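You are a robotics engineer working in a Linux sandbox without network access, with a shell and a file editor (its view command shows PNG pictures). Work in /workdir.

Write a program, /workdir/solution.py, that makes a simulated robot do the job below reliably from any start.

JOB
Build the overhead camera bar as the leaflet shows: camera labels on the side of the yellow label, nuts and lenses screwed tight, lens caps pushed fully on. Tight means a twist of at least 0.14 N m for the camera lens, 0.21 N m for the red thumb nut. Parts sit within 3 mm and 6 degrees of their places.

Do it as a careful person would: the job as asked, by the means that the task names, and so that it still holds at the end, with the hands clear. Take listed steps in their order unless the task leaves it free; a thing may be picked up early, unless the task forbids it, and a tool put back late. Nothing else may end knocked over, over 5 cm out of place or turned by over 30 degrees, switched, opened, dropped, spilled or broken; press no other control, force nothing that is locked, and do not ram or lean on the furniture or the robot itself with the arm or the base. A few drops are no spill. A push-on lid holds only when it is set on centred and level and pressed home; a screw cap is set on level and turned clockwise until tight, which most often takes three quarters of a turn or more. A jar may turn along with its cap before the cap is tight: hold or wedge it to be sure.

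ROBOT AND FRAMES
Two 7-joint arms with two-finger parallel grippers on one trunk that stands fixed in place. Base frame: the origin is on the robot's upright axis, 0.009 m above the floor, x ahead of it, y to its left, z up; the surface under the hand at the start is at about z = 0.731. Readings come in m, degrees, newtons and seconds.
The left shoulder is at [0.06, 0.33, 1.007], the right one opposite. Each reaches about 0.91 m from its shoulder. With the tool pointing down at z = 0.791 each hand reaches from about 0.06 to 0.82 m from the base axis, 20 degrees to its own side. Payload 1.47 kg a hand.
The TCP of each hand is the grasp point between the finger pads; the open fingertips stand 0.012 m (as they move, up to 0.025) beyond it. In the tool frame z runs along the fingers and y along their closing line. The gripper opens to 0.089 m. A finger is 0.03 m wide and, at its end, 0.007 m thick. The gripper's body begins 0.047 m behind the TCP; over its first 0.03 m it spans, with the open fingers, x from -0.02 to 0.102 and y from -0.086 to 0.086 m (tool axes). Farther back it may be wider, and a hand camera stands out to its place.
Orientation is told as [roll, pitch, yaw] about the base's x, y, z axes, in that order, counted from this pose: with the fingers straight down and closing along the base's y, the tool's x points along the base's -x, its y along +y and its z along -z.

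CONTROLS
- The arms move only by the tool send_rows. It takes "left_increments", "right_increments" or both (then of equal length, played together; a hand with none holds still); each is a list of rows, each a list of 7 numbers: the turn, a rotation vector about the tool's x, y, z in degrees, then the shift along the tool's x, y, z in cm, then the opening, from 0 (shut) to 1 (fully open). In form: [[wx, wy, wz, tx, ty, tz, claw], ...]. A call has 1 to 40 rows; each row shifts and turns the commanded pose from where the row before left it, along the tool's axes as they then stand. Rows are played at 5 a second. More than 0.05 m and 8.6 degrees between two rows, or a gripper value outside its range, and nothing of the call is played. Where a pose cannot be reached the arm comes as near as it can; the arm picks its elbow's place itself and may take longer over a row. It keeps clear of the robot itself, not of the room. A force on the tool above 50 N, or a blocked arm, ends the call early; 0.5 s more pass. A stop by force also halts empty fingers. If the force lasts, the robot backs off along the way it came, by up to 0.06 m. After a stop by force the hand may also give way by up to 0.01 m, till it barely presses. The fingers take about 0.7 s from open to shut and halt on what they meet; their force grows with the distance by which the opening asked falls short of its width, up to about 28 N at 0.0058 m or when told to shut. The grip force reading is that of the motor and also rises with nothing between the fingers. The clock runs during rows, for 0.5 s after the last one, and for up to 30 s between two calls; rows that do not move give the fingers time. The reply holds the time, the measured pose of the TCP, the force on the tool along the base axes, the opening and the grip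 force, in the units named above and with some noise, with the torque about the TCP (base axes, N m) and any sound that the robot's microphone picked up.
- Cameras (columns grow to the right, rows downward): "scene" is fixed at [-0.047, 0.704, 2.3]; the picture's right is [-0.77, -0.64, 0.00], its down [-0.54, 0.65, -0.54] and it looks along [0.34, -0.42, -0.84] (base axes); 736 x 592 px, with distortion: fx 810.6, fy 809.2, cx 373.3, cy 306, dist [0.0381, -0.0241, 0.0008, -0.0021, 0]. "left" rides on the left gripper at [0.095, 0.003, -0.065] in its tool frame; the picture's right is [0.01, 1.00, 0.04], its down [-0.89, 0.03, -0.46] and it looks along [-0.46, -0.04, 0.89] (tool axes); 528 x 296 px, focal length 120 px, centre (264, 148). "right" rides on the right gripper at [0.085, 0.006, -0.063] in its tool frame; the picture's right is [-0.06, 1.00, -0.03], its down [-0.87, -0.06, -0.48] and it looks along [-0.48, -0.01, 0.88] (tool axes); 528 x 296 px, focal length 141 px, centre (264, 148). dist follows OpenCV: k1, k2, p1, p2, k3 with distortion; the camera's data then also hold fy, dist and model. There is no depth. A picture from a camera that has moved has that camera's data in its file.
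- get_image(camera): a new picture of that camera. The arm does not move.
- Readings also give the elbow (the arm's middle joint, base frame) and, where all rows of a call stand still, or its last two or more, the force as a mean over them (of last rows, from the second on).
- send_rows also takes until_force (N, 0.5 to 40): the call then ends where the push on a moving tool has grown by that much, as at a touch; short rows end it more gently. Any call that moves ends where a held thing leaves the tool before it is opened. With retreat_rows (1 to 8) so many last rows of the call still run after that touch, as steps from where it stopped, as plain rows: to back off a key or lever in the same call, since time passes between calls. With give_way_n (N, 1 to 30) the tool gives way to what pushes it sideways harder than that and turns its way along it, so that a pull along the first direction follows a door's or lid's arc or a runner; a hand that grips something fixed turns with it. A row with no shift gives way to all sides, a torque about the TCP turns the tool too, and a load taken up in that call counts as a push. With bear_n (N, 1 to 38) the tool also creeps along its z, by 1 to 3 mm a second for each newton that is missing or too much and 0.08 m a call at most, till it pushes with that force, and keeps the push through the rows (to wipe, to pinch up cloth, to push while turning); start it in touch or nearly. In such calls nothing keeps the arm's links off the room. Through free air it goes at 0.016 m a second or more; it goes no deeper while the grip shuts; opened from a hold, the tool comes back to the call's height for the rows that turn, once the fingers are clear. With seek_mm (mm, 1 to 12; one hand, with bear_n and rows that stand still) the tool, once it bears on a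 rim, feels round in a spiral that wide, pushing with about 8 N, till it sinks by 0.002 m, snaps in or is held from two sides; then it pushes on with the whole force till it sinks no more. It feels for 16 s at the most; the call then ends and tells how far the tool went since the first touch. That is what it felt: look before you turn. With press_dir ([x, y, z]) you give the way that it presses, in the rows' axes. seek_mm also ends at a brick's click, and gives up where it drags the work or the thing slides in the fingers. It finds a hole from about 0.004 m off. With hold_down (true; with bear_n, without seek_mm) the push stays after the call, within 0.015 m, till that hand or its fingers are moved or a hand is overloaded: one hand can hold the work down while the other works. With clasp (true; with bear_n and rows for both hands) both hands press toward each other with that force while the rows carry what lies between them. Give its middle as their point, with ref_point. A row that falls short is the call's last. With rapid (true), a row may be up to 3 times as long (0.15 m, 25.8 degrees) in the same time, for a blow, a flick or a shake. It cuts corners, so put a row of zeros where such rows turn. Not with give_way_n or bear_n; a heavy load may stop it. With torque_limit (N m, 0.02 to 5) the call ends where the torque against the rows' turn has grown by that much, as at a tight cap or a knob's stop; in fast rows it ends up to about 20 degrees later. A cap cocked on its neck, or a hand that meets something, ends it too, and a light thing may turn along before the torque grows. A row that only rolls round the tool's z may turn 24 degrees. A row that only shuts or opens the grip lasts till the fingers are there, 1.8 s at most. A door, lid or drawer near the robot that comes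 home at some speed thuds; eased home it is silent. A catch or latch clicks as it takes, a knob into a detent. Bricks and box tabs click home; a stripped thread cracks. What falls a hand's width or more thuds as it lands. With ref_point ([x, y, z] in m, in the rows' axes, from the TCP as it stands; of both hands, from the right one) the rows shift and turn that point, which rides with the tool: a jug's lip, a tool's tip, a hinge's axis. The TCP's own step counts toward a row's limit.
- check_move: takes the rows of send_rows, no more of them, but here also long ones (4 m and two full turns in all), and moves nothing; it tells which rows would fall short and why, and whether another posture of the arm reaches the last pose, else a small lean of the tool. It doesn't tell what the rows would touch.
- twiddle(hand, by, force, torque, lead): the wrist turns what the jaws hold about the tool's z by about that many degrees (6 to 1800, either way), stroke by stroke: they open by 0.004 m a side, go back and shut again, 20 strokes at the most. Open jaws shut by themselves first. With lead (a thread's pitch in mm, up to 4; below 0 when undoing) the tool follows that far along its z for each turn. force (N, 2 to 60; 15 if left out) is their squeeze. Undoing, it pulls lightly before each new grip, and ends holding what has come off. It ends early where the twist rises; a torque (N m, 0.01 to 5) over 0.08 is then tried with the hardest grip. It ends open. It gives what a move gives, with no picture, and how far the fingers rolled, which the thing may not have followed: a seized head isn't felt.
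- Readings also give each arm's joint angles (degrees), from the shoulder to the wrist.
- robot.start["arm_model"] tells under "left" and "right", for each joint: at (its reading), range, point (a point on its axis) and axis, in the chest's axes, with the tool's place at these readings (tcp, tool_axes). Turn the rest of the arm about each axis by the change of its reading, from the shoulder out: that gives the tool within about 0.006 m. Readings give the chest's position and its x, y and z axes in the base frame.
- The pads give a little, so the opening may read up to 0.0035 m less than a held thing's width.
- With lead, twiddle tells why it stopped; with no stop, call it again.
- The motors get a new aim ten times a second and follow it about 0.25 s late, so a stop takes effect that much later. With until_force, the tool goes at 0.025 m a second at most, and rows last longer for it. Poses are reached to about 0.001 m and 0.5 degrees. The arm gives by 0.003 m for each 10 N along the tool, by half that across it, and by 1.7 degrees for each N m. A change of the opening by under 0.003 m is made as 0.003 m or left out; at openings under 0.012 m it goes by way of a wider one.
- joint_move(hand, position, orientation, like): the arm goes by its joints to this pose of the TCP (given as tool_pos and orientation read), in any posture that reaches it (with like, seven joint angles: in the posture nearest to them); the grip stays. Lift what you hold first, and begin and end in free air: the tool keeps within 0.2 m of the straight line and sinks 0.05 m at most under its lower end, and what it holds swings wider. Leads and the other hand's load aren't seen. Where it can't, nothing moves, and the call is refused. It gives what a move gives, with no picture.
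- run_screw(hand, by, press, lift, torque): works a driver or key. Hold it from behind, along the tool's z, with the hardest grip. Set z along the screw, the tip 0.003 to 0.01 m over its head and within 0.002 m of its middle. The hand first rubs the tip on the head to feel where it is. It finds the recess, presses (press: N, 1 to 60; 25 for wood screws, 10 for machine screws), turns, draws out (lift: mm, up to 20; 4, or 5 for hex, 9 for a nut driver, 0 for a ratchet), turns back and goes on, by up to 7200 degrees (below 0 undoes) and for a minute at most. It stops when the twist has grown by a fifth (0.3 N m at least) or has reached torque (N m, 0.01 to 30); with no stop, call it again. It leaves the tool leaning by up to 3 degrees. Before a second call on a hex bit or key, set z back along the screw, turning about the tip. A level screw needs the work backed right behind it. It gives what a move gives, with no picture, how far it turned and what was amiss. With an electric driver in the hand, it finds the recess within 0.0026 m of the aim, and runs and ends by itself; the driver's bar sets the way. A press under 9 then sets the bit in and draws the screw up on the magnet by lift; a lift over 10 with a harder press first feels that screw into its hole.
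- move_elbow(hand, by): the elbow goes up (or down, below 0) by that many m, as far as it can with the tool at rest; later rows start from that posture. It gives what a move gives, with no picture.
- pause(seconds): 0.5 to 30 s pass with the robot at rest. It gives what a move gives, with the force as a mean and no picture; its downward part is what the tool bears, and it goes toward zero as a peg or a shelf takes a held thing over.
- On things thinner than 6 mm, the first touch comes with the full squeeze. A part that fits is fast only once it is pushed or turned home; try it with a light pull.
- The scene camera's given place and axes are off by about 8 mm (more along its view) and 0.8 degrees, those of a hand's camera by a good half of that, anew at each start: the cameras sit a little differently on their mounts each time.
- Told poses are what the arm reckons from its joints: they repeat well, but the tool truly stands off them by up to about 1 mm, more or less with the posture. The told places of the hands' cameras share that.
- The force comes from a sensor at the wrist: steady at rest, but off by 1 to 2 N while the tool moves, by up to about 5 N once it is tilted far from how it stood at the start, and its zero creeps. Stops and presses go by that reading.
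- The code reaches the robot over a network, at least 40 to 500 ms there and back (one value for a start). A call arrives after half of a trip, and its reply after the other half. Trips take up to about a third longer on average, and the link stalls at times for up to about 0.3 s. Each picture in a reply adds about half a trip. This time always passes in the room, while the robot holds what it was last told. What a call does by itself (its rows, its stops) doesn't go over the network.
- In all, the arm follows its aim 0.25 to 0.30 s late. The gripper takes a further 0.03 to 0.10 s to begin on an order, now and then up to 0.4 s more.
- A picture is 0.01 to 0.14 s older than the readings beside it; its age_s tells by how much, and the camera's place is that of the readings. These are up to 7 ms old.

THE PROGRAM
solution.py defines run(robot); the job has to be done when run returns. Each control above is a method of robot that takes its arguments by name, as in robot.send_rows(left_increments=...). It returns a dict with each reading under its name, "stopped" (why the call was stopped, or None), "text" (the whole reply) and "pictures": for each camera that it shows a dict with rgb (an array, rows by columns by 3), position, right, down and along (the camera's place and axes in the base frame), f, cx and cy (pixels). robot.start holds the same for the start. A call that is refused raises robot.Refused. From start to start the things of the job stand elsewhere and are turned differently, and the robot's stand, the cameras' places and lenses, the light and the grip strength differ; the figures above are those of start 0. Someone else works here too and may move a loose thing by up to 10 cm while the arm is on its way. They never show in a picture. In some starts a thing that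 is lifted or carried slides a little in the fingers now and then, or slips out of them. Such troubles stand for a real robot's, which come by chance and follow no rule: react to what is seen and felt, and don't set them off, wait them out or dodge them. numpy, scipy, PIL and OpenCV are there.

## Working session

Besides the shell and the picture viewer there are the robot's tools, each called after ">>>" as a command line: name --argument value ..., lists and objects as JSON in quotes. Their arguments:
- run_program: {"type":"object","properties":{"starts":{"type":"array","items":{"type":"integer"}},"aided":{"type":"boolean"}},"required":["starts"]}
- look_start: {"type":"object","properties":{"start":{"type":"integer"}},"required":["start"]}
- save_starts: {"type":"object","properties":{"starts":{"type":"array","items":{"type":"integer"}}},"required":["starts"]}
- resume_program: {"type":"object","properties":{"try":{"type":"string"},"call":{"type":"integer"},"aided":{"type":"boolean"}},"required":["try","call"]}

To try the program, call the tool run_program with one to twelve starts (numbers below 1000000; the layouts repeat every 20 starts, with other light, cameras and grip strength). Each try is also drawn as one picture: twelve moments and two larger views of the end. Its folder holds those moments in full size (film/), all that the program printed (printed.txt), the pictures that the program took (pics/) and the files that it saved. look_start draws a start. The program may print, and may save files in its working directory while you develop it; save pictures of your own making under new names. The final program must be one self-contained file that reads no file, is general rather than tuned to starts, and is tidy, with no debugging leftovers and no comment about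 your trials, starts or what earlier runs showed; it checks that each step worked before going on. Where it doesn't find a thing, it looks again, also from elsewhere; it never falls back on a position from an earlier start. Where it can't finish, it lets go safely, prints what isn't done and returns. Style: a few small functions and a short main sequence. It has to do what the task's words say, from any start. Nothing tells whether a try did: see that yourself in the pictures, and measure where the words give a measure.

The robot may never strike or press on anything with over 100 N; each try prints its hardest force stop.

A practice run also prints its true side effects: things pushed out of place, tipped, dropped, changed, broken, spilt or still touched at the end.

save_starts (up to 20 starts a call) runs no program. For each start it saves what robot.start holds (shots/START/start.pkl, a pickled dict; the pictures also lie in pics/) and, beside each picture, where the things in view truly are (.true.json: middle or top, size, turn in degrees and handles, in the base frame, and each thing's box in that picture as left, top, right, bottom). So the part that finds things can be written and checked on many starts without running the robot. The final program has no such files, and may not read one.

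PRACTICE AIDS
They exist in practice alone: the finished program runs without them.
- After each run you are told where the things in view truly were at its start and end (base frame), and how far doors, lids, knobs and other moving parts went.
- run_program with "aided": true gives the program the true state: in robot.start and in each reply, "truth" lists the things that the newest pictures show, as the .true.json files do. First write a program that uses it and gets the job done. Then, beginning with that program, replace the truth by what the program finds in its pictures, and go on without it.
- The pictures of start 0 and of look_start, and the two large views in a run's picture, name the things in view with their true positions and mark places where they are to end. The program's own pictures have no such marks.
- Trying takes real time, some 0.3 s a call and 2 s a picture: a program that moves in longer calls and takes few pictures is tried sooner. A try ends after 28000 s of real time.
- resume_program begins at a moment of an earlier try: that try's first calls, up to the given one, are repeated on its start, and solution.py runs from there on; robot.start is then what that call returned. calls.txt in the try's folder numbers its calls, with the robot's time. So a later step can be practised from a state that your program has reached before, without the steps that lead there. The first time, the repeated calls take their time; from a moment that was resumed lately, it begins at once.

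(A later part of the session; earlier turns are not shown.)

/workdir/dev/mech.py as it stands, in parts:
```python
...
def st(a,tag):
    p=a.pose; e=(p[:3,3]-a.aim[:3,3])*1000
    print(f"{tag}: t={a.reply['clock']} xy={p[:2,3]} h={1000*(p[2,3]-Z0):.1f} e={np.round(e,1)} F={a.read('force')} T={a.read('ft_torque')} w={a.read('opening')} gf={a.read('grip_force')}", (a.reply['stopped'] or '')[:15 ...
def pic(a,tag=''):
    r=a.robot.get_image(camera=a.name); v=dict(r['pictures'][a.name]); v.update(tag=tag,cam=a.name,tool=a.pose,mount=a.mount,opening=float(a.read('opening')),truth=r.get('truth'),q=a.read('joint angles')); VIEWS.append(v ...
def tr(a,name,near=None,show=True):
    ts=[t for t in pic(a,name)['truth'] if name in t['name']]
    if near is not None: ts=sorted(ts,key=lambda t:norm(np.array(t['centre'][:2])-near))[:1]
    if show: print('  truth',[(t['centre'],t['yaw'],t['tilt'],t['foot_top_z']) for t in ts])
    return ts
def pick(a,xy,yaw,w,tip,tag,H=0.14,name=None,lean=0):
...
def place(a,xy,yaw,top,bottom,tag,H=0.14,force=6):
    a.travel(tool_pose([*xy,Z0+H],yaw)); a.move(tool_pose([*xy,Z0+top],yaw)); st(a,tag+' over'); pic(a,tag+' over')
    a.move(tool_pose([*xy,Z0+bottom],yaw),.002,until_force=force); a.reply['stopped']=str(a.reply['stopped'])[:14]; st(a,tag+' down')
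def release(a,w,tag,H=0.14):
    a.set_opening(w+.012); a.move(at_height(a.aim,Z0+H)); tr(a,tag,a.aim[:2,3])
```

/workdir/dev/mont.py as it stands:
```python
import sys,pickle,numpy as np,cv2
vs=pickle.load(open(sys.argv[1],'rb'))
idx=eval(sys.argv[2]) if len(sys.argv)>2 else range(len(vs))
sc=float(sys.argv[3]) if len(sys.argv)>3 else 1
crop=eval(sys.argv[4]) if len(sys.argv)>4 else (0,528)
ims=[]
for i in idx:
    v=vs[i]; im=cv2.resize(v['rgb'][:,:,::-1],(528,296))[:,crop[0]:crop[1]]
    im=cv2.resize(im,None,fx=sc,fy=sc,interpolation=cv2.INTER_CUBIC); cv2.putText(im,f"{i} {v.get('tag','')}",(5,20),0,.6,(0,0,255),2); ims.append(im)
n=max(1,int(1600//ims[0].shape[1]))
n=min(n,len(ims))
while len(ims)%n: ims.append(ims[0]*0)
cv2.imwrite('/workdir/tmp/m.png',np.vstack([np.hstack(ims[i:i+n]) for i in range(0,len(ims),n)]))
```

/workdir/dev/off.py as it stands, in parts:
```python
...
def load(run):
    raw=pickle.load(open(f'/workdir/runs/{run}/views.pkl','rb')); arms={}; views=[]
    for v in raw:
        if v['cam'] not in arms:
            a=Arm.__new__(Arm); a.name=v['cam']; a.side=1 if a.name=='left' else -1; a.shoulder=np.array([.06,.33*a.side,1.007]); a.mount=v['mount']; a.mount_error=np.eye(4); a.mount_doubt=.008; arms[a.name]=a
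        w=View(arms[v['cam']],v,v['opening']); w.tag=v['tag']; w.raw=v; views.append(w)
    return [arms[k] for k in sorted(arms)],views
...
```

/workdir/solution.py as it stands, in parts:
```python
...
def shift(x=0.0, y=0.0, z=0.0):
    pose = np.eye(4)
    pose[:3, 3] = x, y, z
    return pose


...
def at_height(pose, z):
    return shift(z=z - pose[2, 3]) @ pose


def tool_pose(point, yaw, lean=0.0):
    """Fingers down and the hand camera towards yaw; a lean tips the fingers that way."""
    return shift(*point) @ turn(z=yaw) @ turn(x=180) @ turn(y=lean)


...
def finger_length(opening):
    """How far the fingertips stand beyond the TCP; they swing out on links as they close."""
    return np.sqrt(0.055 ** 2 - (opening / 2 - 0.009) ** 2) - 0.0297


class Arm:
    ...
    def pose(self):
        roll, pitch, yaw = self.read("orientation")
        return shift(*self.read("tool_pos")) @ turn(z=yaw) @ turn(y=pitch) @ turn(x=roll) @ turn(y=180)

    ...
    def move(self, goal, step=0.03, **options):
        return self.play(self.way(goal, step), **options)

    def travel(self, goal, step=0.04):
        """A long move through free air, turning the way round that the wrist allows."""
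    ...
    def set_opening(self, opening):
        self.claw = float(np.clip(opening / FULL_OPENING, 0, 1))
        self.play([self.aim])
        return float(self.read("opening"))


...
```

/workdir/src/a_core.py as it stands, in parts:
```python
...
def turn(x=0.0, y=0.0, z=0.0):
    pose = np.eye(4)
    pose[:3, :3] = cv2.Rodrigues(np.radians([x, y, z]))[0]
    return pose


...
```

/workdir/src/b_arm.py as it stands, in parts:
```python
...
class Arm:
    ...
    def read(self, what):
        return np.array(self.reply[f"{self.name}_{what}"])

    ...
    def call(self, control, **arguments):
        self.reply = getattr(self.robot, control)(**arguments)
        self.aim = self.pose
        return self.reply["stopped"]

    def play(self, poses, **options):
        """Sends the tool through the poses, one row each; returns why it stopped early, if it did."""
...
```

View /workdir/tmp/m.png

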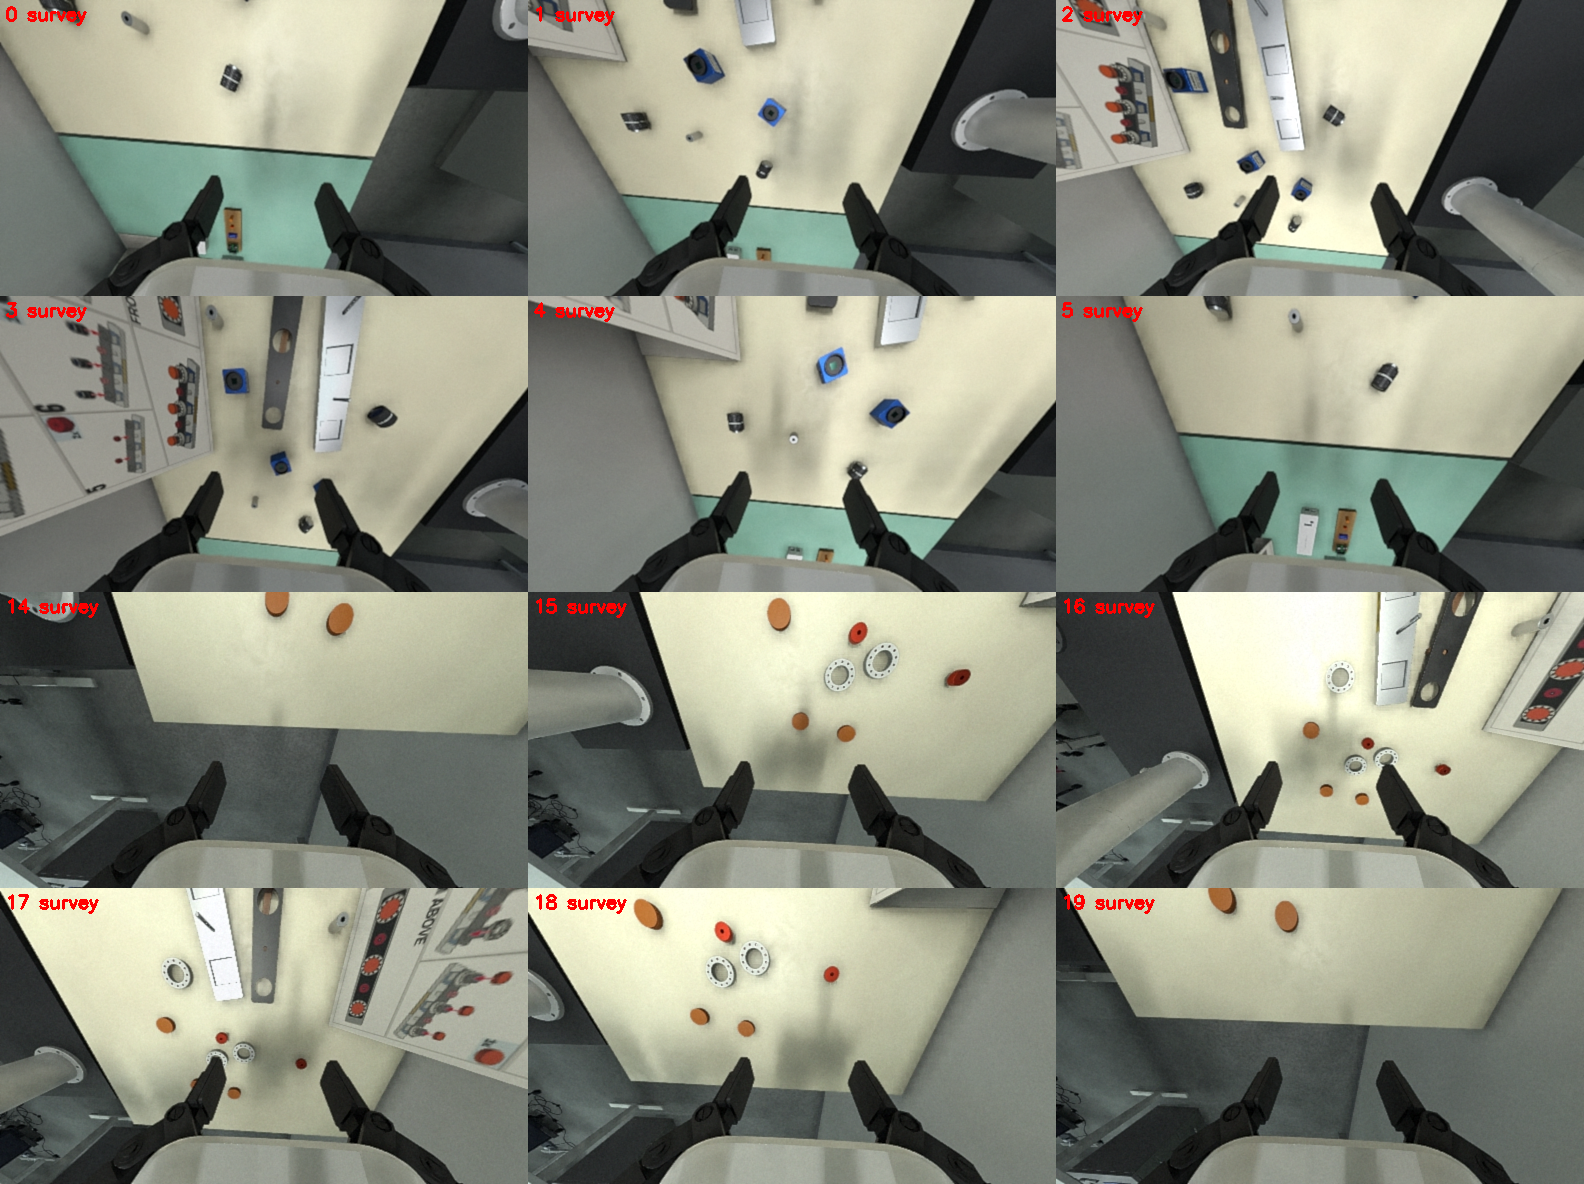

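```bash
cd /workdir && cat dev/e3.py dev/e4.py; cat runs/008_start21/printed.txt | cut -c1-260; ls runs/008_start21 runs/008_start21/film; python3 - <<'E'
import json
for n in range(20):
    T=json.load(open(f'/workdir/shots/{n}/pics/000_scene.true.json'))['things']
    b=[t for t in T if t['name']=='camera bar'][0]
    print(n,b['centre'],b['yaw'],round(b['size'][0]/.35,3), [ (t['name'][:4]) for t in T if t['name'] not in('camera bar','clamp plate','blue camera','ring light','orange lens cap','bar spacer','camera lens')])
E
```

```text
S=0.96; Z0=0.7445; BAR=np.array([0.463,0.062]); U=np.array([0,1.])
def run(robot):
    L,R=Arm(robot,'left'),Arm(robot,'right')
    R.swing(tool_pose([0.4,-0.4,0.95],0)); print(R.read('joint angles'),np.round(R.joints(R.pose),1))
    L.swing(tool_pose([0.44,0.2,0.92],60,25)); print(L.read('joint angles'),np.round(L.joints(L.pose),1))
    for xy,g,gp,k in (((0.44,0.324),78,0,-1),((0.507,0.277),-27-90,90,0),((0.606,0.134),18,0,1)):
        pick(L,np.array(xy),g,.04*S,.014,'blue')
        place(L,BAR+U*k*.125*S,gp,.014+.024+.028,.04,'cam'); release(L,.04,'blue')
    for xy,k in (((0.583,0.187),-1),((0.654,0.296),1)):
        pick(L,np.array(xy),0,.018*S,.008,'spacer')
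        place(L,BAR+U*k*.0625*S,0,.008+.025+.074,.04,'spacer'); release(L,.018,'spacer')
    pick(L,np.array((0.729,0.068)),-86,.046*S,.007,'clamp plate',H=.13)
    place(L,BAR,-90,.02+.074,.055,'plate'); release(L,.046,'clamp plate')
    tr(L,'camera bar')
    L.travel(tool_pose([0.4,0.4,0.95],0))
S=0.96; Z0=0.7445; BAR=np.array([0.4633,0.0625]); U=np.array([0,1.])
def extra(a):
    known=('clock','left','right','chest')
    print('   TEXT',[l for l in a.reply['text'].split('\n') if not l.startswith(known)], [k for k in a.reply if not k.startswith(known)])
def run(robot):
    L,R=Arm(robot,'left'),Arm(robot,'right')
    L.claw=.06/.089
    L.travel(tool_pose([*BAR,Z0+.13],0)); L.move(tool_pose([*BAR,Z0+.056],0),.005,until_force=3); L.set_opening(0); st(L,'regrip')
    L.move(tool_pose([BAR[0]+.0015,BAR[1]+.002,Z0+.07],0)); L.move(at_height(L.aim,Z0+.04),.002,until_force=3); st(L,'rim')
    L.play([L.aim]*5,bear_n=8,seek_mm=4); st(L,'seek'); extra(L)
    release(L,.04,'blue')
    pick(L,np.array((0.729,0.068))+[0,.006],-86,.046*S,.009,'xx',H=.13,lean=20)
    L.travel(tool_pose([*(BAR+[0,.006]),Z0+.13],-90,20)); L.move(at_height(L.aim,Z0+.095)); st(L,'over'); pic(L,'plate over')
    L.move(at_height(L.aim,Z0+.055),.002,until_force=4); st(L,'down'); pic(L,'plate down'); tr(L,'clamp plate')
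    if L.pose[2,3]>Z0+.07:
        L.play([L.aim]*5,bear_n=8,seek_mm=4); st(L,'seek'); extra(L)
    release(L,.046,'clamp plate')
    tr(L,'camera bar')
    L.travel(tool_pose([0.4,0.4,0.95],0))
    pick(R,np.array((0.669,-0.302)),0,.028*S,.004,'nut')
    place(R,BAR-U*.0625*S,0,.029+.074,.07,'nut',force=4)
    for i in range(4):
        R.call('twiddle',hand='right',by=720,force=15,torque=0.3,lead=1.0); st(R,'tw'); extra(R); tr(R,'nut',R.aim[:2,3]); tr(R,'camera bar')
        if 'twist' in (R.reply['stopped'] or ''): break
regrip: t=117.6 xy=[0.464  0.0622] h=57.0 e=[ 0.7 -0.3  1. ] F=[-0.4  0.1  0.1] T=[-0.01 -0.04  0.  ] w=0.0403 gf=27.4  
rim: t=120.3 xy=[0.4647 0.0645] h=61.1 e=[0. 0. 0.] F=[-0.8  0.  -0.1] T=[-0.01 -0.06 -0.01] w=0.0403 gf=27.7 stopped in row 7 (left hand): the force on the tool changed by as much as was asked; the commanded pose now lies on the row's line, as far along as th
seek: t=138.2 xy=[0.457  0.0656] h=52.3 e=[0. 0. 0.] F=[ 8.  -5.1  4.1] T=[-0.1  -0.28 -0.15] w=0.0384 gf=22.0  
   TEXT ['the left tool went since the first touch: [-0.0075, 0.0018, -0.0011]'] ['stopped', 'text', 'the left tool went since the first touch', 'truth', 'pictures']
  truth [([0.457, 0.064, 0.779], 91.0, 0, [0.758, 0.8])]
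xx grip: t=149.7 xy=[0.7294 0.0746] h=32.4 e=[ 0.4  0.6 -0.3] F=[-0.8  0.   0.9] T=[ 0.08 -0.11  0.02] w=0.044 gf=27.8  
xx up: t=152.4 xy=[0.7289 0.0747] h=129.4 e=[-0.1  0.7 -0.6] F=[-1.1  0.2 -0.4] T=[ 0.03 -0.13  0.03] w=0.044 gf=28.1  
over: t=155.7 xy=[0.4632 0.0687] h=94.9 e=[-0.1  0.2 -0.1] F=[-0.9  0.1 -0.4] T=[ 0.03 -0.11  0.02] w=0.044 gf=28.1  
down: t=157.5 xy=[0.4638 0.0683] h=89.9 e=[0. 0. 0.] F=[-1.2  0.4  0.8] T=[-0.03 -0.12  0.01] w=0.044 gf=28.0 stopped in row 5 (left hand): the force on the tool changed by as much as was asked; the commanded pose now lies on the row's line, as far along as th
  truth [([0.464, 0.062, 0.816], 90.0, 0, [0.813, 0.818])]
seek: t=175.0 xy=[0.4604 0.0712] h=83.1 e=[0. 0. 0.] F=[-6.2  6.4  9.2] T=[ 0.06 -0.04  0.07] w=0.044 gf=27.9  
   TEXT ['the left tool went since the first touch: [-0.0039, 0.0036, -0.0067]'] ['stopped', 'text', 'the left tool went since the first touch', 'truth', 'pictures']
  truth [([0.46, 0.064, 0.81], 92.0, 6, [0.792, 0.828])]
  truth [([0.457, 0.064, 0.779], 90.0, 0, [0.745, 0.813])]
nut grip: t=190.9 xy=[ 0.6695 -0.3026] h=28.8 e=[ 0.5 -0.6 -0.3] F=[0.  0.1 0. ] T=[-0.02  0.01  0.  ] w=0.0257 gf=27.9  
nut up: t=193.5 xy=[ 0.6689 -0.3018] h=140.2 e=[-0.1  0.2  0.2] F=[ 0.   0.1 -0.1] T=[ 0.    0.   -0.01] w=0.0257 gf=27.9  
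nut over: t=197.5 xy=[0.4635 0.0028] h=103.8 e=[0.2 0.3 0.8] F=[-0.3  0.4  0.2] T=[-0.05 -0.04  0.  ] w=0.0257 gf=27.7  
nut down: t=198.9 xy=[0.4636 0.0029] h=103.3 e=[0. 0. 0.] F=[0.  0.3 0.4] T=[-0.02 -0.03  0.  ] w=0.0257 gf=27.9 stopped in row 
tw: t=218.7 xy=[0.4633 0.0031] h=99.2 e=[0. 0. 0.] F=[0.1 0.2 0.2] T=[-0.03  0.02  0.  ] w=0.0 gf=22.8 the grip shut on nothing 
   TEXT ['fingers rolled: 120.0', 'strokes: 2', 'stopped: the grip shut on nothing'] ['stopped', 'text', 'fingers rolled', 'strokes', 'truth', 'pictures']
  truth []
  truth [([0.457, 0.064, 0.779], 90.0, 0, [0.745, 0.813])]
tw: t=221.1 xy=[0.4633 0.0031] h=99.2 e=[0. 0. 0.] F=[0.1 0.1 0.1] T=[-0.02  0.02  0.  ] w=0.0 gf=22.8 the jaws are shut, and hold nothing 
   TEXT ['fingers rolled: 0.0', 'strokes: 0', 'stopped: the jaws are shut, and hold nothing'] ['stopped', 'text', 'fingers rolled', 'strokes', 'truth', 'pictures']
  truth []
  truth [([0.457, 0.064, 0.779], 90.0, 0, [0.745, 0.813])]
tw: t=223.5 xy=[0.4633 0.0031] h=99.2 e=[0. 0. 0.] F=[0.1 0.  0.1] T=[0.   0.02 0.  ] w=0.0 gf=22.6 the jaws are shut, and hold nothing 
   TEXT ['fingers rolled: 0.0', 'strokes: 0', 'stopped: the jaws are shut, and hold nothing'] ['stopped', 'text', 'fingers rolled', 'strokes', 'truth', 'pictures']
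  truth []
  truth [([0.457, 0.064, 0.779], 90.0, 0, [0.745, 0.813])]
tw: t=225.9 xy=[0.4633 0.0031] h=99.2 e=[0. 0. 0.] F=[0.2 0.1 0.3] T=[-0.01  0.04  0.  ] w=0.0 gf=22.3 the jaws are shut, and hold nothing 
   TEXT ['fingers rolled: 0.0', 'strokes: 0', 'stopped: the jaws are shut, and hold nothing'] ['stopped', 'text', 'fingers rolled', 'strokes', 'truth', 'pictures']
  truth []
  truth [([0.457, 0.064, 0.779], 90.0, 0, [0.745, 0.813])]
runs/008_start21:
calls.txt
film
film.png
pics
printed.txt
solution.py
views.pkl

runs/008_start21/film:
00_0s.png
01_15s.png
02_33s.png
03_46s.png
04_58s.png
05_75s.png
06_89s.png
07_108s.png
08_138s.png
09_156s.png
10_196s.png
11_226s.png
0 [0.483, -0.139, 0.767] -47.0 1.003 []
1 [0.463, 0.062, 0.779] 90.0 0.96 []
2 [0.612, 0.075, 0.772] -90.0 1.037 []
3 [0.44, -0.018, 0.769] 49.0 0.957 []
4 [0.56, 0.039, 0.785] -82.0 1.006 []
5 [0.487, 0.059, 0.769] 127.0 0.94 []
6 [0.5, -0.163, 0.769] 10.0 0.934 []
7 [0.624, -0.288, 0.768] -102.0 0.94 []
8 [0.585, -0.169, 0.784] -113.0 1.069 []
9 [0.633, -0.123, 0.778] -86.0 0.96 []
10 [0.661, 0.129, 0.784] -86.0 1.014 []
11 [0.652, 0.121, 0.773] -92.0 1.08 []
12 [0.545, 0.105, 0.766] 83.0 0.969 []
13 [0.612, -0.053, 0.782] -101.0 1.003 []
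14 [0.524, -0.114, 0.775] -118.0 0.969 []
15 [0.564, -0.018, 0.772] -97.0 1.009 []
16 [0.602, 0.002, 0.771] -104.0 0.931 []
17 [0.456, 0.132, 0.783] 136.0 1.057 []
18 [0.484, -0.017, 0.779] -146.0 1.08 []
19 [0.672, -0.144, 0.77] 109.0 1.003 []
```

```bash
cd /workdir && cat > build.sh <<'E'
#!/bin/bash
# build.sh [extra files...]: concatenates src into solution.py
cd /workdir
if [ $# -gt 0 ]; then cat src/[a-y]_*.py "$@" > solution.py; else cat src/*.py > solution.py; fi
python3 -m py_compile solution.py && wc -l solution.py
E
chmod +x build.sh
cat >> dev/mech.py <<'E'
def extra(a):
    known=('clock','left','right','chest')
    print('   TEXT',[l[:200] for l in a.reply['text'].split('\n') if not l.startswith(known)])
def tap(a,goal,tag,force=4):
    offs=[(0,0)]+[(r*np.cos(t),r*np.sin(t)) for r,n in((1.2,6),(2.4,12)) for t in np.arange(n)*2*np.pi/n]
    for o in offs:
        g=shift(o[0]/1000,o[1]/1000)@goal
        a.move(at_height(g,a.aim[2,3]))
        a.move(shift(z=-.004)@g,.002,until_force=force); a.reply['stopped']=str(a.reply['stopped'])[:8]; st(a,tag+' tap')
        if a.pose[2,3]<goal[2,3]+.002: return True
        a.move(shift(z=.003)@a.aim)
E
cat > dev/e6.py <<'E'
S=0.96; Z0=0.7445; BAR=np.array([0.4633,0.0625]); U=np.array([0,1.])
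def run(robot):
    L,R=Arm(robot,'left'),Arm(robot,'right')
    L.claw=.06/.089
    L.travel(tool_pose([*BAR,Z0+.13],0)); tr(L,'blue'); tr(L,'spacer'); tr(L,'camera bar')
    L.move(tool_pose([*BAR,Z0+.056],0),.005,until_force=3); L.set_opening(0); st(L,'regrip')
    L.move(at_height(L.aim,Z0+.13)); 
    place(L,np.array([.50,.28]),0,.06,.03,'stage'); release(L,.04,'blue')
    t=tr(L,'blue',np.array([.5,.28]))[0]
    pick(L,np.array(t['centre'][:2]),t['yaw']-90,.04*S,.014,'blue')
    L.travel(tool_pose([*BAR,Z0+.13],0)); L.move(at_height(L.aim,Z0+.065))
    tap(L,tool_pose([*BAR,Z0+.014+finger_length(.04*S)+.014*S],0),'cam'); release(L,.04,'blue')
    pick(L,np.array((0.729,0.068))+[0,.006],-86,.046*S,.009,'xx',H=.13,lean=20)
    L.travel(tool_pose([*(BAR+[0,.006]),Z0+.13],-90,20)); L.move(at_height(L.aim,Z0+.095)); tr(L,'clamp plate')
    tap(L,at_height(L.aim,Z0+.0325-.011+.05*S),'plate')
    release(L,.046,'clamp plate')
    tr(L,'camera bar')
    L.travel(tool_pose([0.4,0.4,0.95],0))
E
./build.sh dev/mech.py dev/e6.py; python3 -c "
import json
for t in json.load(open('shots/21/pics/000_scene.true.json'))['things']: print(t['name'],t['centre'],t['yaw'],t['tilt'])"
```

```text
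510 solution.py
camera bar [0.463, 0.063, 0.779] 90.0 0
clamp plate [0.729, 0.068, 0.758] 94.0 0
blue camera [0.44, 0.324, 0.766] 168.0 0
ring light [0.648, 0.073, 0.751] 110.0 0
orange lens cap [0.758, -0.179, 0.75] 61.0 0
blue camera [0.507, 0.277, 0.766] -117.0 0
ring light [0.774, 0.131, 0.751] 94.0 0
orange lens cap [0.55, -0.268, 0.75] -147.0 0
blue camera [0.606, 0.134, 0.766] 108.0 0
ring light [0.602, -0.457, 0.751] -33.0 0
orange lens cap [0.654, -0.03, 0.75] -118.0 0
bar spacer [0.654, 0.297, 0.759] -53.0 0
bar spacer [0.583, 0.187, 0.759] -65.0 0
camera lens [0.588, 0.342, 0.76] 108.0 90
camera lens [0.67, 0.408, 0.76] -50.0 90
camera lens [0.547, 0.401, 0.76] -14.0 90
```

>>> resume_program --try "007_start21" --call 76 --aided true

```text
start 21: the program ran to its end; ended at 173 s after 50 calls; force stops 0; side effects: none; picture: runs/011_start21/film.png
truly, at the start (base frame, m): camera bar middle [0.463, 0.063, 0.779], turned 90.0 degrees; clamp plate middle [0.729, 0.068, 0.758], turned 94.0 degrees; blue camera middle [0.44, 0.324, 0.766], turned 168.0 degrees; ring light middle [0.648, 0.073, 0.751], turned 110.0 degrees; orange lens cap middle [0.758, -0.179, 0.75], turned 61.0 degrees; blue camera middle [0.507, 0.277, 0.766], turned -117.0 degrees; ring light middle [0.774, 0.131, 0.751], turned 94.0 degrees; orange lens cap middle [0.55, -0.268, 0.75], turned -147.0 degrees; blue camera middle [0.606, 0.134, 0.766], turned 108.0 degrees; ring light middle [0.602, -0.457, 0.751], turned -33.0 degrees; orange lens cap middle [0.654, -0.03, 0.75], turned -118.0 degrees; bar spacer middle [0.654, 0.297, 0.759], turned -53.0 degrees; bar spacer middle [0.583, 0.187, 0.759], turned -65.0 degrees; camera lens middle [0.588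, 0.342, 0.76], turned 108.0 degrees; camera lens middle [0.67, 0.408, 0.76], turned -50.0 degrees; camera lens middle [0.547, 0.401, 0.76], turned -14.0 degrees
truly, at the end (base frame, m): camera bar middle [0.463, 0.063, 0.779], turned 90.0 degrees; clamp plate middle [0.463, 0.063, 0.795], turned 90.0 degrees; blue camera middle [0.463, -0.058, 0.779], turned 90.0 degrees; ring light middle [0.648, 0.073, 0.751], turned 110.0 degrees; orange lens cap middle [0.758, -0.179, 0.75], turned 61.0 degrees; blue camera middle [0.463, 0.063, 0.779], turned 90.0 degrees; ring light middle [0.774, 0.131, 0.751], turned 94.0 degrees; orange lens cap middle [0.55, -0.268, 0.75], turned -147.0 degrees; blue camera middle [0.463, 0.182, 0.779], turned 90.0 degrees; ring light middle [0.602, -0.457, 0.751], turned -33.0 degrees; orange lens cap middle [0.654, -0.03, 0.75], turned -118.0 degrees; camera lens middle [0.588, 0.342, 0.76], turned 108.0 degrees; camera lens middle [0.67, 0.408, 0.76], turned -50.0 degrees; camera lens middle [0.547, 0.401, 0.76], turned -14.0 degrees; red thumb nut middle [0.709, -0.257, 0.753], turned -132.0 degrees; red thumb nut middle [0.669, -0.301, 0.753], turned 5.0 degrees
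  truth [([0.463, -0.058, 0.779], 90.0, 0, [0.758, 0.8]), ([0.464, 0.062, 0.782], 89.0, 9, [0.758, 0.806]), ([0.463, 0.182, 0.779], 90.0, 0, [0.758, 0.8])]
  truth [([0.463, 0.123, 0.778], -45.0, 0, [0.764, 0.793]), ([0.463, 0.002, 0.778], -68.0, 0, [0.764, 0.793])]
  truth [([0.463, 0.063, 0.779], 90.0, 0, [0.745, 0.813])]
regrip: t=118.0 xy=[0.464  0.0623] h=57.0 e=[ 0.7 -0.2  1. ] F=[-0.6  0.2  0.2] T=[-0.01 -0.09  0.  ] w=0.0403 gf=27.9  
stage over: t=122.3 xy=[0.5017 0.2801] h=60.3 e=[1.7 0.1 0.3] F=[-0.4  0.  -0.5] T=[ 0.02 -0.06  0.  ] w=0.0403 gf=26.6  
stage down: t=125.7 xy=[0.5015 0.2795] h=39.0 e=[0. 0. 0.] F=[-0.4 -0.1  0.6] T=[ 0.01 -0.03  0.01] w=0.0384 gf=27.2 stopped in row 
  truth [([0.502, 0.279, 0.766], 90.0, 0, [0.745, 0.787])]
  truth [([0.502, 0.279, 0.766], 90.0, 0, [0.745, 0.787])]
blue grip: t=134.4 xy=[0.5023 0.28  ] h=37.8 e=[ 0.3  1.  -0.5] F=[-0.3  0.2  0.3] T=[ 0.01 -0.06 -0.01] w=0.0384 gf=28.0  
blue up: t=137.1 xy=[0.502  0.2798] h=139.7 e=[ 0.   0.8 -0.3] F=[-0.4  0.2 -0.7] T=[-0.02 -0.06  0.  ] w=0.0384 gf=27.8  
cam tap: t=143.7 xy=[0.4639 0.0634] h=51.0 e=[0. 0. 0.] F=[ 0.3 -0.1  0.4] T=[-0.02 -0.09 -0.01] w=0.0384 gf=28.1 stopped  
  truth [([0.463, 0.063, 0.779], 90.0, 0, [0.758, 0.8])]
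xx grip: t=154.8 xy=[0.7282 0.0736] h=33.1 e=[-0.8 -0.4  0.4] F=[-1.2  0.8  2.1] T=[ 0.14 -0.11  0.04] w=0.044 gf=28.2  
xx up: t=157.5 xy=[0.728  0.0733] h=130.5 e=[-1.  -0.7  0.5] F=[-0.9  0.2 -0.4] T=[ 0.01 -0.11  0.03] w=0.044 gf=28.1  
  truth [([0.463, 0.062, 0.821], 90.0, 0, [0.818, 0.823])]
plate tap: t=166.4 xy=[0.4632 0.0681] h=70.1 e=[0. 0. 0.] F=[-0.8  0.   1.1] T=[ 0.05 -0.14  0.03] w=0.044 gf=28.2 stopped  
  truth [([0.463, 0.063, 0.795], 90.0, 0, [0.793, 0.798])]
  truth [([0.463, 0.063, 0.779], 90.0, 0, [0.745, 0.813])]
```

```bash
cd /workdir && tail -3 runs/011_start21/calls.txt | cut -c1-200; cat > dev/e7.py <<'E'
S=0.96; Z0=0.7445; BAR=np.array([0.4633,0.0625]); U=np.array([0,1.])
def run(robot):
    L,R=Arm(robot,'left'),Arm(robot,'right')
    for lean,back,h in((0,.05,.05),(-20,0,.045),(25,0,.05)):
        R.travel(tool_pose([.669-back,-.301,Z0+.1],0,lean)); R.move(at_height(R.aim,Z0+h)); pic(R,'nutlook'); R.move(at_height(R.aim,Z0+.1))
    pick(R,np.array((0.669,-0.301)),0,.028*S,.006,'nut')
    place(R,BAR-U*.0625*S,0,.031+.074,.07,'nut',force=3); tr(R,'nut',R.aim[:2,3])
    for i in range(5):
        R.call('twiddle',hand='right',by=360,force=15,torque=0.3,lead=1.0); st(R,'tw'); extra(R); tr(R,'nut',R.aim[:2,3]); tr(R,'camera bar')
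        if R.reply['stopped']: break
E
./build.sh dev/mech.py dev/e7.py
```

```text
124 169.6 s get_image
125 169.8 s get_image
126 173.4 s send_rows
502 solution.py
```

>>> resume_program --try "011_start21" --call 126 --aided true

```text
start 21: the program crashed; ended at 183 s after 10 calls; force stops 0; side effects: none; picture: runs/012_start21/film.png
truly, at the start (base frame, m): camera bar middle [0.463, 0.063, 0.779], turned 90.0 degrees; clamp plate middle [0.729, 0.068, 0.758], turned 94.0 degrees; blue camera middle [0.44, 0.324, 0.766], turned 168.0 degrees; ring light middle [0.648, 0.073, 0.751], turned 110.0 degrees; orange lens cap middle [0.758, -0.179, 0.75], turned 61.0 degrees; blue camera middle [0.507, 0.277, 0.766], turned -117.0 degrees; ring light middle [0.774, 0.131, 0.751], turned 94.0 degrees; orange lens cap middle [0.55, -0.268, 0.75], turned -147.0 degrees; blue camera middle [0.606, 0.134, 0.766], turned 108.0 degrees; ring light middle [0.602, -0.457, 0.751], turned -33.0 degrees; orange lens cap middle [0.654, -0.03, 0.75], turned -118.0 degrees; bar spacer middle [0.654, 0.297, 0.759], turned -53.0 degrees; bar spacer middle [0.583, 0.187, 0.759], turned -65.0 degrees; camera lens middle [0.588, 0.342, 0.76], turned 108.0 degrees; camera lens middle [0.67, 0.408, 0.76], turned -50.0 degrees; camera lens middle [0.547, 0.401, 0.76], turned -14.0 degrees
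truly, at the end (base frame, m): camera bar middle [0.463, 0.063, 0.779], turned 90.0 degrees; clamp plate middle [0.463, 0.063, 0.795], turned 90.0 degrees; blue camera middle [0.463, -0.058, 0.779], turned 90.0 degrees; ring light middle [0.648, 0.073, 0.751], turned 110.0 degrees; orange lens cap middle [0.758, -0.179, 0.75], turned 61.0 degrees; blue camera middle [0.463, 0.063, 0.779], turned 90.0 degrees; orange lens cap middle [0.55, -0.268, 0.75], turned -147.0 degrees; blue camera middle [0.463, 0.182, 0.779], turned 90.0 degrees; ring light middle [0.602, -0.457, 0.751], turned -33.0 degrees; orange lens cap middle [0.654, -0.03, 0.75], turned -118.0 degrees; bar spacer middle [0.463, 0.123, 0.778], turned -45.0 degrees; bar spacer middle [0.463, 0.002, 0.778], turned -68.0 degrees; camera lens middle [0.588, 0.342, 0.76], turned 108.0 degrees; camera lens middle [0.547, 0.401, 0.76], turned -14.0 degrees; red thumb nut middle [0.709, -0.257, 0.753], turned -132.0 degrees; red thumb nut middle [0.669, -0.301, 0.753], turned 5.0 degrees
Traceback (most recent call last):
  File "solution.py", line 497, in run
    R.travel(tool_pose([.669-back,-.301,Z0+.1],0,lean)); R.move(at_height(R.aim,Z0+h)); pic(R,'nutlook'); R.move(at_height(R.aim,Z0+.1))
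    ~~~~~~~~^^^^^^^^^^^^^^^^^^^^^^^^^^^^^^^^^^^^^^^^^^^
  File "solution.py", line 177, in travel
    return self.swing(goal)
           ~~~~~~~~~~^^^^^^
  File "solution.py", line 183, in swing
    like=[float(a) for a in self.joints(goal, spare=0.0, roll_limit=175)])
                            ~~~~~~~~~~~^^^^^^^^^^^^^^^^^^^^^^^^^^^^^^^^^
TypeError: 'NoneType' object is not iterable
```

```bash
cd /workdir && sed -i 's/(-20,0,.045),/(0,0,.03),/' dev/e7.py && ./build.sh dev/mech.py dev/e7.py && python3 dev/mock.py 21 2>&1 | grep -a MOCK
```

```text
502 solution.py
```

>>> resume_program --try "011_start21" --call 126 --aided true

```text
start 21: the program crashed; ended at 183 s after 10 calls; force stops 0; side effects: none; picture: runs/013_start21/film.png
truly, at the start (base frame, m): camera bar middle [0.463, 0.063, 0.779], turned 90.0 degrees; clamp plate middle [0.729, 0.068, 0.758], turned 94.0 degrees; blue camera middle [0.44, 0.324, 0.766], turned 168.0 degrees; ring light middle [0.648, 0.073, 0.751], turned 110.0 degrees; orange lens cap middle [0.758, -0.179, 0.75], turned 61.0 degrees; blue camera middle [0.507, 0.277, 0.766], turned -117.0 degrees; ring light middle [0.774, 0.131, 0.751], turned 94.0 degrees; orange lens cap middle [0.55, -0.268, 0.75], turned -147.0 degrees; blue camera middle [0.606, 0.134, 0.766], turned 108.0 degrees; ring light middle [0.602, -0.457, 0.751], turned -33.0 degrees; orange lens cap middle [0.654, -0.03, 0.75], turned -118.0 degrees; bar spacer middle [0.654, 0.297, 0.759], turned -53.0 degrees; bar spacer middle [0.583, 0.187, 0.759], turned -65.0 degrees; camera lens middle [0.588, 0.342, 0.76], turned 108.0 degrees; camera lens middle [0.67, 0.408, 0.76], turned -50.0 degrees; camera lens middle [0.547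, 0.401, 0.76], turned -14.0 degrees
truly, at the end (base frame, m): camera bar middle [0.463, 0.063, 0.779], turned 90.0 degrees; clamp plate middle [0.463, 0.063, 0.795], turned 90.0 degrees; blue camera middle [0.463, -0.058, 0.779], turned 90.0 degrees; ring light middle [0.648, 0.073, 0.751], turned 110.0 degrees; orange lens cap middle [0.758, -0.179, 0.75], turned 61.0 degrees; blue camera middle [0.463, 0.063, 0.779], turned 90.0 degrees; orange lens cap middle [0.55, -0.268, 0.75], turned -147.0 degrees; blue camera middle [0.463, 0.182, 0.779], turned 90.0 degrees; ring light middle [0.602, -0.457, 0.751], turned -33.0 degrees; orange lens cap middle [0.654, -0.03, 0.75], turned -118.0 degrees; bar spacer middle [0.463, 0.123, 0.778], turned -45.0 degrees; bar spacer middle [0.463, 0.002, 0.778], turned -68.0 degrees; camera lens middle [0.588, 0.342, 0.76], turned 108.0 degrees; camera lens middle [0.547, 0.401, 0.76], turned -14.0 degrees; red thumb nut middle [0.709, -0.257, 0.753], turned -132.0 degrees; red thumb nut middle [0.669, -0.301, 0.753], turned 5.0 degrees
Traceback (most recent call last):
  File "solution.py", line 497, in run
    R.travel(tool_pose([.669-back,-.301,Z0+.1],0,lean)); R.move(at_height(R.aim,Z0+h)); pic(R,'nutlook'); R.move(at_height(R.aim,Z0+.1))
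    ~~~~~~~~^^^^^^^^^^^^^^^^^^^^^^^^^^^^^^^^^^^^^^^^^^^
  File "solution.py", line 177, in travel
    return self.swing(goal)
           ~~~~~~~~~~^^^^^^
  File "solution.py", line 183, in swing
    like=[float(a) for a in self.joints(goal, spare=0.0, roll_limit=175)])
                            ~~~~~~~~~~~^^^^^^^^^^^^^^^^^^^^^^^^^^^^^^^^^
TypeError: 'NoneType' object is not iterable
```

```bash
cd /workdir && sed -i 's/,(25,0,.05))/)/' dev/e7.py && ./build.sh dev/mech.py dev/e7.py && python3 dev/mock.py 21 2>&1 | tail -3 | cut -c1-200
```

```text
502 solution.py
    self.reply = getattr(self.robot, control)(**arguments)
                 ~~~~~~~^^^^^^^^^^^^^^^^^^^^^
AttributeError: 'Robot' object has no attribute 'twiddle'
```

>>> resume_program --try "011_start21" --call 126 --aided true

```text
start 21: the program ran to its end; ended at 342 s after 38 calls; force stops 0; side effects: the hand isn't clear of rig nut1; picture: runs/014_start21/film.png
truly, at the start (base frame, m): camera bar middle [0.463, 0.063, 0.779], turned 90.0 degrees; clamp plate middle [0.729, 0.068, 0.758], turned 94.0 degrees; blue camera middle [0.44, 0.324, 0.766], turned 168.0 degrees; ring light middle [0.648, 0.073, 0.751], turned 110.0 degrees; orange lens cap middle [0.758, -0.179, 0.75], turned 61.0 degrees; blue camera middle [0.507, 0.277, 0.766], turned -117.0 degrees; ring light middle [0.774, 0.131, 0.751], turned 94.0 degrees; orange lens cap middle [0.55, -0.268, 0.75], turned -147.0 degrees; blue camera middle [0.606, 0.134, 0.766], turned 108.0 degrees; ring light middle [0.602, -0.457, 0.751], turned -33.0 degrees; orange lens cap middle [0.654, -0.03, 0.75], turned -118.0 degrees; bar spacer middle [0.654, 0.297, 0.759], turned -53.0 degrees; bar spacer middle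 [0.583, 0.187, 0.759], turned -65.0 degrees; camera lens middle [0.588, 0.342, 0.76], turned 108.0 degrees; camera lens middle [0.67, 0.408, 0.76], turned -50.0 degrees; camera lens middle [0.547, 0.401, 0.76], turned -14.0 degrees
truly, at the end (base frame, m): camera bar middle [0.463, 0.062, 0.779], turned 90.0 degrees; clamp plate middle [0.463, 0.062, 0.795], turned 90.0 degrees; blue camera middle [0.463, -0.058, 0.779], turned 90.0 degrees; ring light middle [0.648, 0.073, 0.751], turned 110.0 degrees; orange lens cap middle [0.758, -0.179, 0.75], turned 61.0 degrees; blue camera middle [0.463, 0.063, 0.779], turned 90.0 degrees; ring light middle [0.774, 0.131, 0.751], turned 94.0 degrees; orange lens cap middle [0.55, -0.268, 0.75], turned -147.0 degrees; blue camera middle [0.463, 0.182, 0.779], turned 90.0 degrees; ring light middle [0.602, -0.457, 0.751], turned -33.0 degrees; orange lens cap middle [0.654, -0.03, 0.75], turned -118.0 degrees; bar spacer middle [0.463, 0.123, 0.778], turned -45.0 degrees; bar spacer middle [0.463, 0.002, 0.778], turned -68.0 degrees; camera lens middle [0.588, 0.342, 0.76], turned 108.0 degrees; camera lens middle [0.67, 0.408, 0.76], turned -50.0 degrees; camera lens middle [0.547, 0.401, 0.76], turned -14.0 degrees
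nut grip: t=189.3 xy=[ 0.6692 -0.3013] h=31.3 e=[ 0.2 -0.3  0.2] F=[-0.2  0.  -0.1] T=[ 0.01 -0.03 -0.01] w=0.0257 gf=28.2  
nut up: t=192.0 xy=[ 0.6687 -0.3007] h=139.6 e=[-0.3  0.3 -0.4] F=[-0.1  0.1 -0.2] T=[-0.01  0.    0.  ] w=0.0257 gf=27.7  
nut over: t=195.8 xy=[0.4633 0.0029] h=105.8 e=[0.  0.4 0.8] F=[ 0.   0.  -0.1] T=[0.01 0.   0.  ] w=0.0257 gf=27.9  
nut down: t=198.6 xy=[0.4631 0.0026] h=89.3 e=[0. 0. 0.] F=[0.  0.3 0.2] T=[ 0.    0.01 -0.02] w=0.0251 gf=28.2 stopped in row 
  truth []
tw: t=227.0 xy=[0.4631 0.0026] h=88.9 e=[0. 0. 0.] F=[0.1 0.  0. ] T=[0.01 0.03 0.  ] w=0.0384 gf=0.1  
   TEXT ['fingers rolled: 360.0', 'strokes: 4']
  truth [([0.709, -0.257, 0.753], -132.0, 0, [0.745, 0.761])]
  truth [([0.463, 0.062, 0.779], 90.0, 0, [0.745, 0.813])]
tw: t=255.8 xy=[0.4626 0.0025] h=87.3 e=[0. 0. 0.] F=[ 0.2  0.3 -0.1] T=[-0.04  0.04  0.01] w=0.0384 gf=0.0  
   TEXT ['fingers rolled: 360.0', 'strokes: 4']
  truth [([0.709, -0.257, 0.753], -132.0, 0, [0.745, 0.761])]
  truth [([0.463, 0.062, 0.779], 90.0, 0, [0.745, 0.813])]
tw: t=284.7 xy=[0.4625 0.0025] h=85.6 e=[0. 0. 0.] F=[ 0.2  0.4 -0.1] T=[-0.05  0.03  0.  ] w=0.0384 gf=0.1  
   TEXT ['fingers rolled: 360.0', 'strokes: 4']
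  truth []
  truth [([0.463, 0.062, 0.779], 90.0, 0, [0.745, 0.813])]
tw: t=313.2 xy=[0.463 0.003] h=84.4 e=[0. 0. 0.] F=[ 0.1  0.5 -0.1] T=[-0.07  0.02  0.  ] w=0.0384 gf=0.2  
   TEXT ['fingers rolled: 360.0', 'strokes: 4']
  truth []
  truth [([0.463, 0.062, 0.779], 90.0, 0, [0.745, 0.813])]
tw: t=342.1 xy=[0.4627 0.0031] h=83.2 e=[0. 0. 0.] F=[ 0.3  0.4 -0.2] T=[-0.06  0.04  0.  ] w=0.0384 gf=0.0  
   TEXT ['fingers rolled: 360.0', 'strokes: 4']
  truth []
  truth [([0.463, 0.062, 0.779], 90.0, 0, [0.745, 0.813])]
```

```bash
cd /workdir && python3 -c "
import pickle
print([(i,v['tag']) for i,v in enumerate(pickle.load(open('runs/014_start21/views.pkl','rb')))])"; python3 dev/mont.py runs/014_start21/views.pkl "[0,1,3,4,5,6,8,14]" 2 "(164,364)"; cat runs/014_start21/calls.txt | tail -42 | cut -c1-80 | tr '\n' ';'
```

```text
[(0, 'nutlook'), (1, 'nutlook'), (2, 'nut'), (3, 'nut held'), (4, 'nut over'), (5, 'nut'), (6, 'nut'), (7, 'camera bar'), (8, 'nut'), (9, 'camera bar'), (10, 'nut'), (11, 'camera bar'), (12, 'nut'), (13, 'camera bar'), (14, 'nut'), (15, 'camera bar')]
123 169.5 s send_rows;124 169.6 s get_image;125 169.8 s get_image;126 173.4 s send_rows;127 173.5 s get_image;128 173.6 s get_image;129 176.5 s send_rows;130 178.3 s send_rows;131 178.4 s get_image;132 179.5 s send_rows;133 180.5 s send_rows;134 181.8 s send_rows;135 181.8 s get_image;136 183.3 s send_rows;137 184.3 s send_rows;138 185.5 s send_rows;139 185.6 s get_image;140 188.1 s send_rows;141 189.3 s send_rows;142 190.8 s send_rows;143 192.0 s send_rows;144 192.1 s get_image;145 194.8 s send_rows;146 195.8 s send_rows;147 195.9 s get_image;148 198.6 s send_rows;149 198.7 s get_image;150 227.0 s twiddle;151 227.1 s get_image;152 227.2 s get_image;153 255.8 s twiddle;154 255.9 s get_image;155 256.0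 s get_image;156 284.7 s twiddle;157 284.8 s get_image;158 284.9 s get_image;159 313.2 s twiddle;160 313.3 s get_image;161 313.4 s get_image;162 342.1 s twiddle;163 342.1 s get_image;164 342.3 s get_image;
```

View /workdir/tmp/m.png

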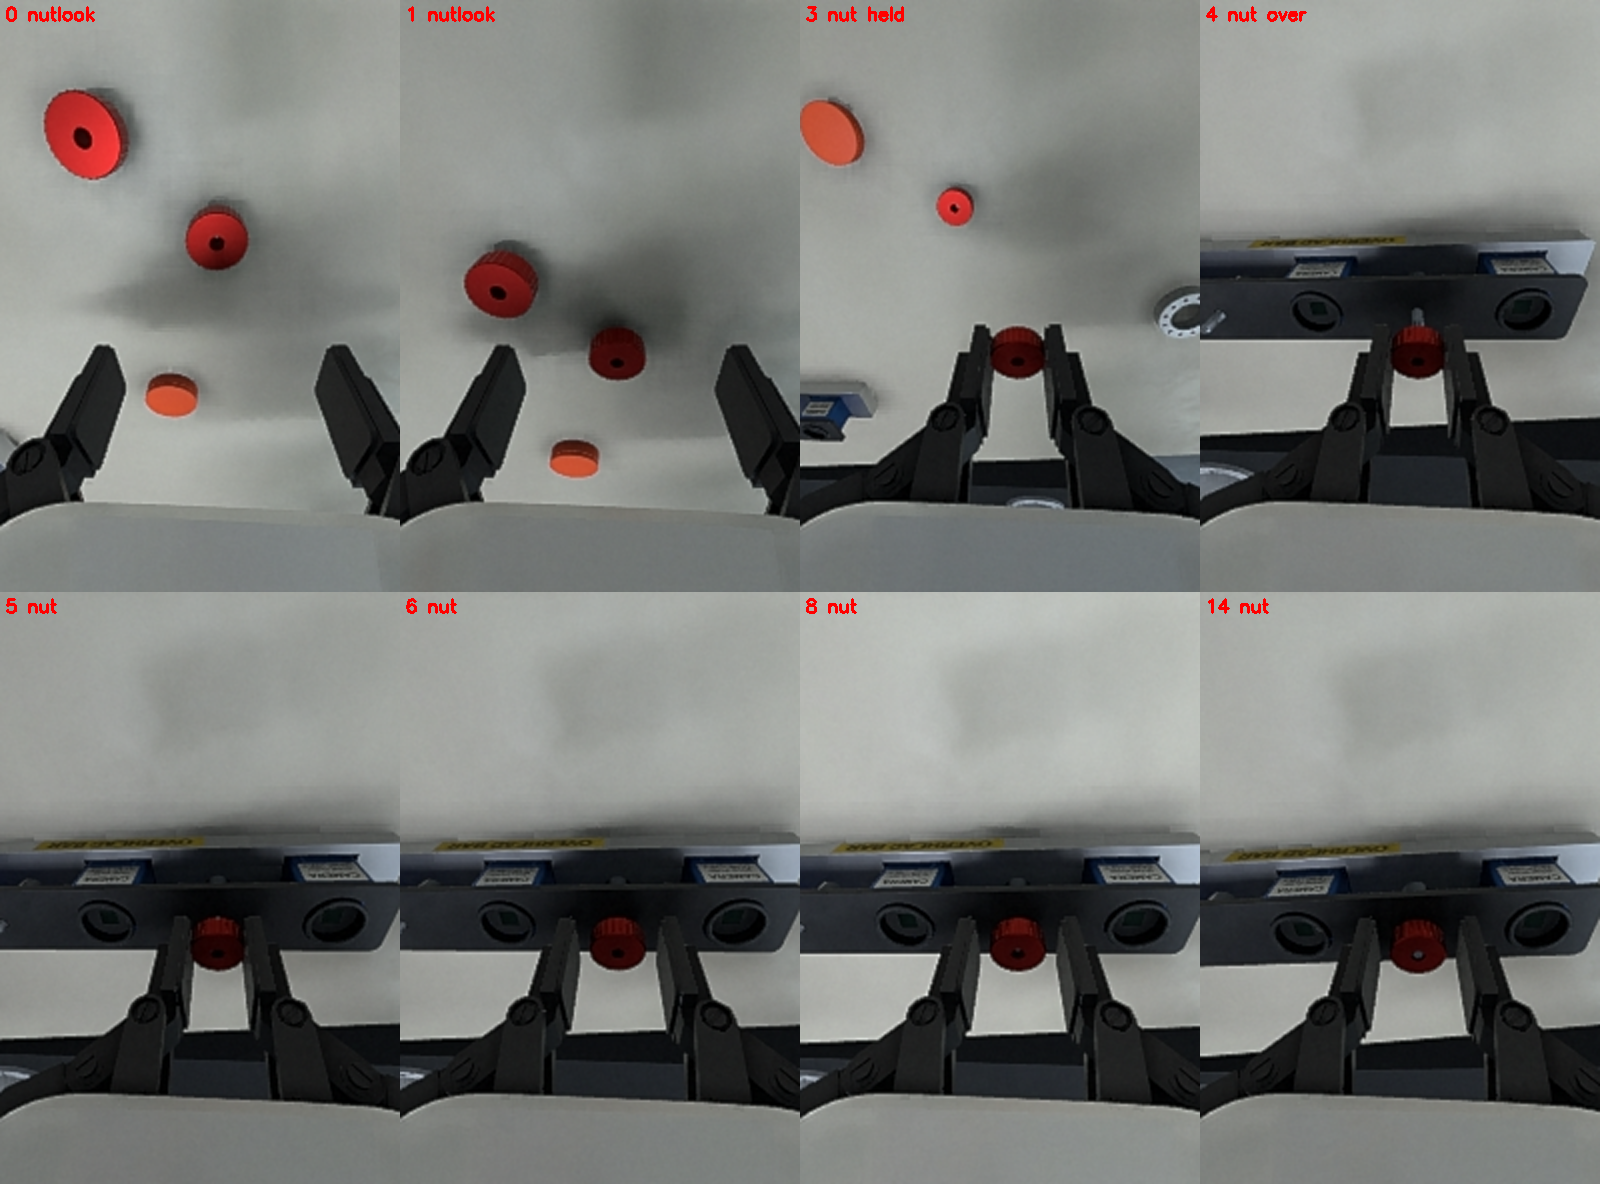

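```bash
cd /workdir && cat > dev/e8.py <<'E'
S=0.96; Z0=0.7445; BAR=np.array([0.4633,0.0625]); U=np.array([0,1.])
def run(robot):
    L,R=Arm(robot,'left'),Arm(robot,'right')
    for i in range(3):
        R.call('twiddle',hand='right',by=360,force=15,torque=0.3,lead=1.0); st(R,'tw'); extra(R); tr(R,'camera bar')
        if R.reply['stopped']: break
    R.set_opening(0); st(R,'shut')
    for i in range(8):
        R.play([R.aim@turn(z=2)]*3); st(R,'turn %.1f'%R.read('orientation')[2])
    tr(R,'camera bar')
    R.set_opening(.05); st(R,'open')
    R.move(at_height(R.aim,Z0+.14)); tr(R,'nut')
E
./build.sh dev/mech.py dev/e8.py
```

```text
504 solution.py
```

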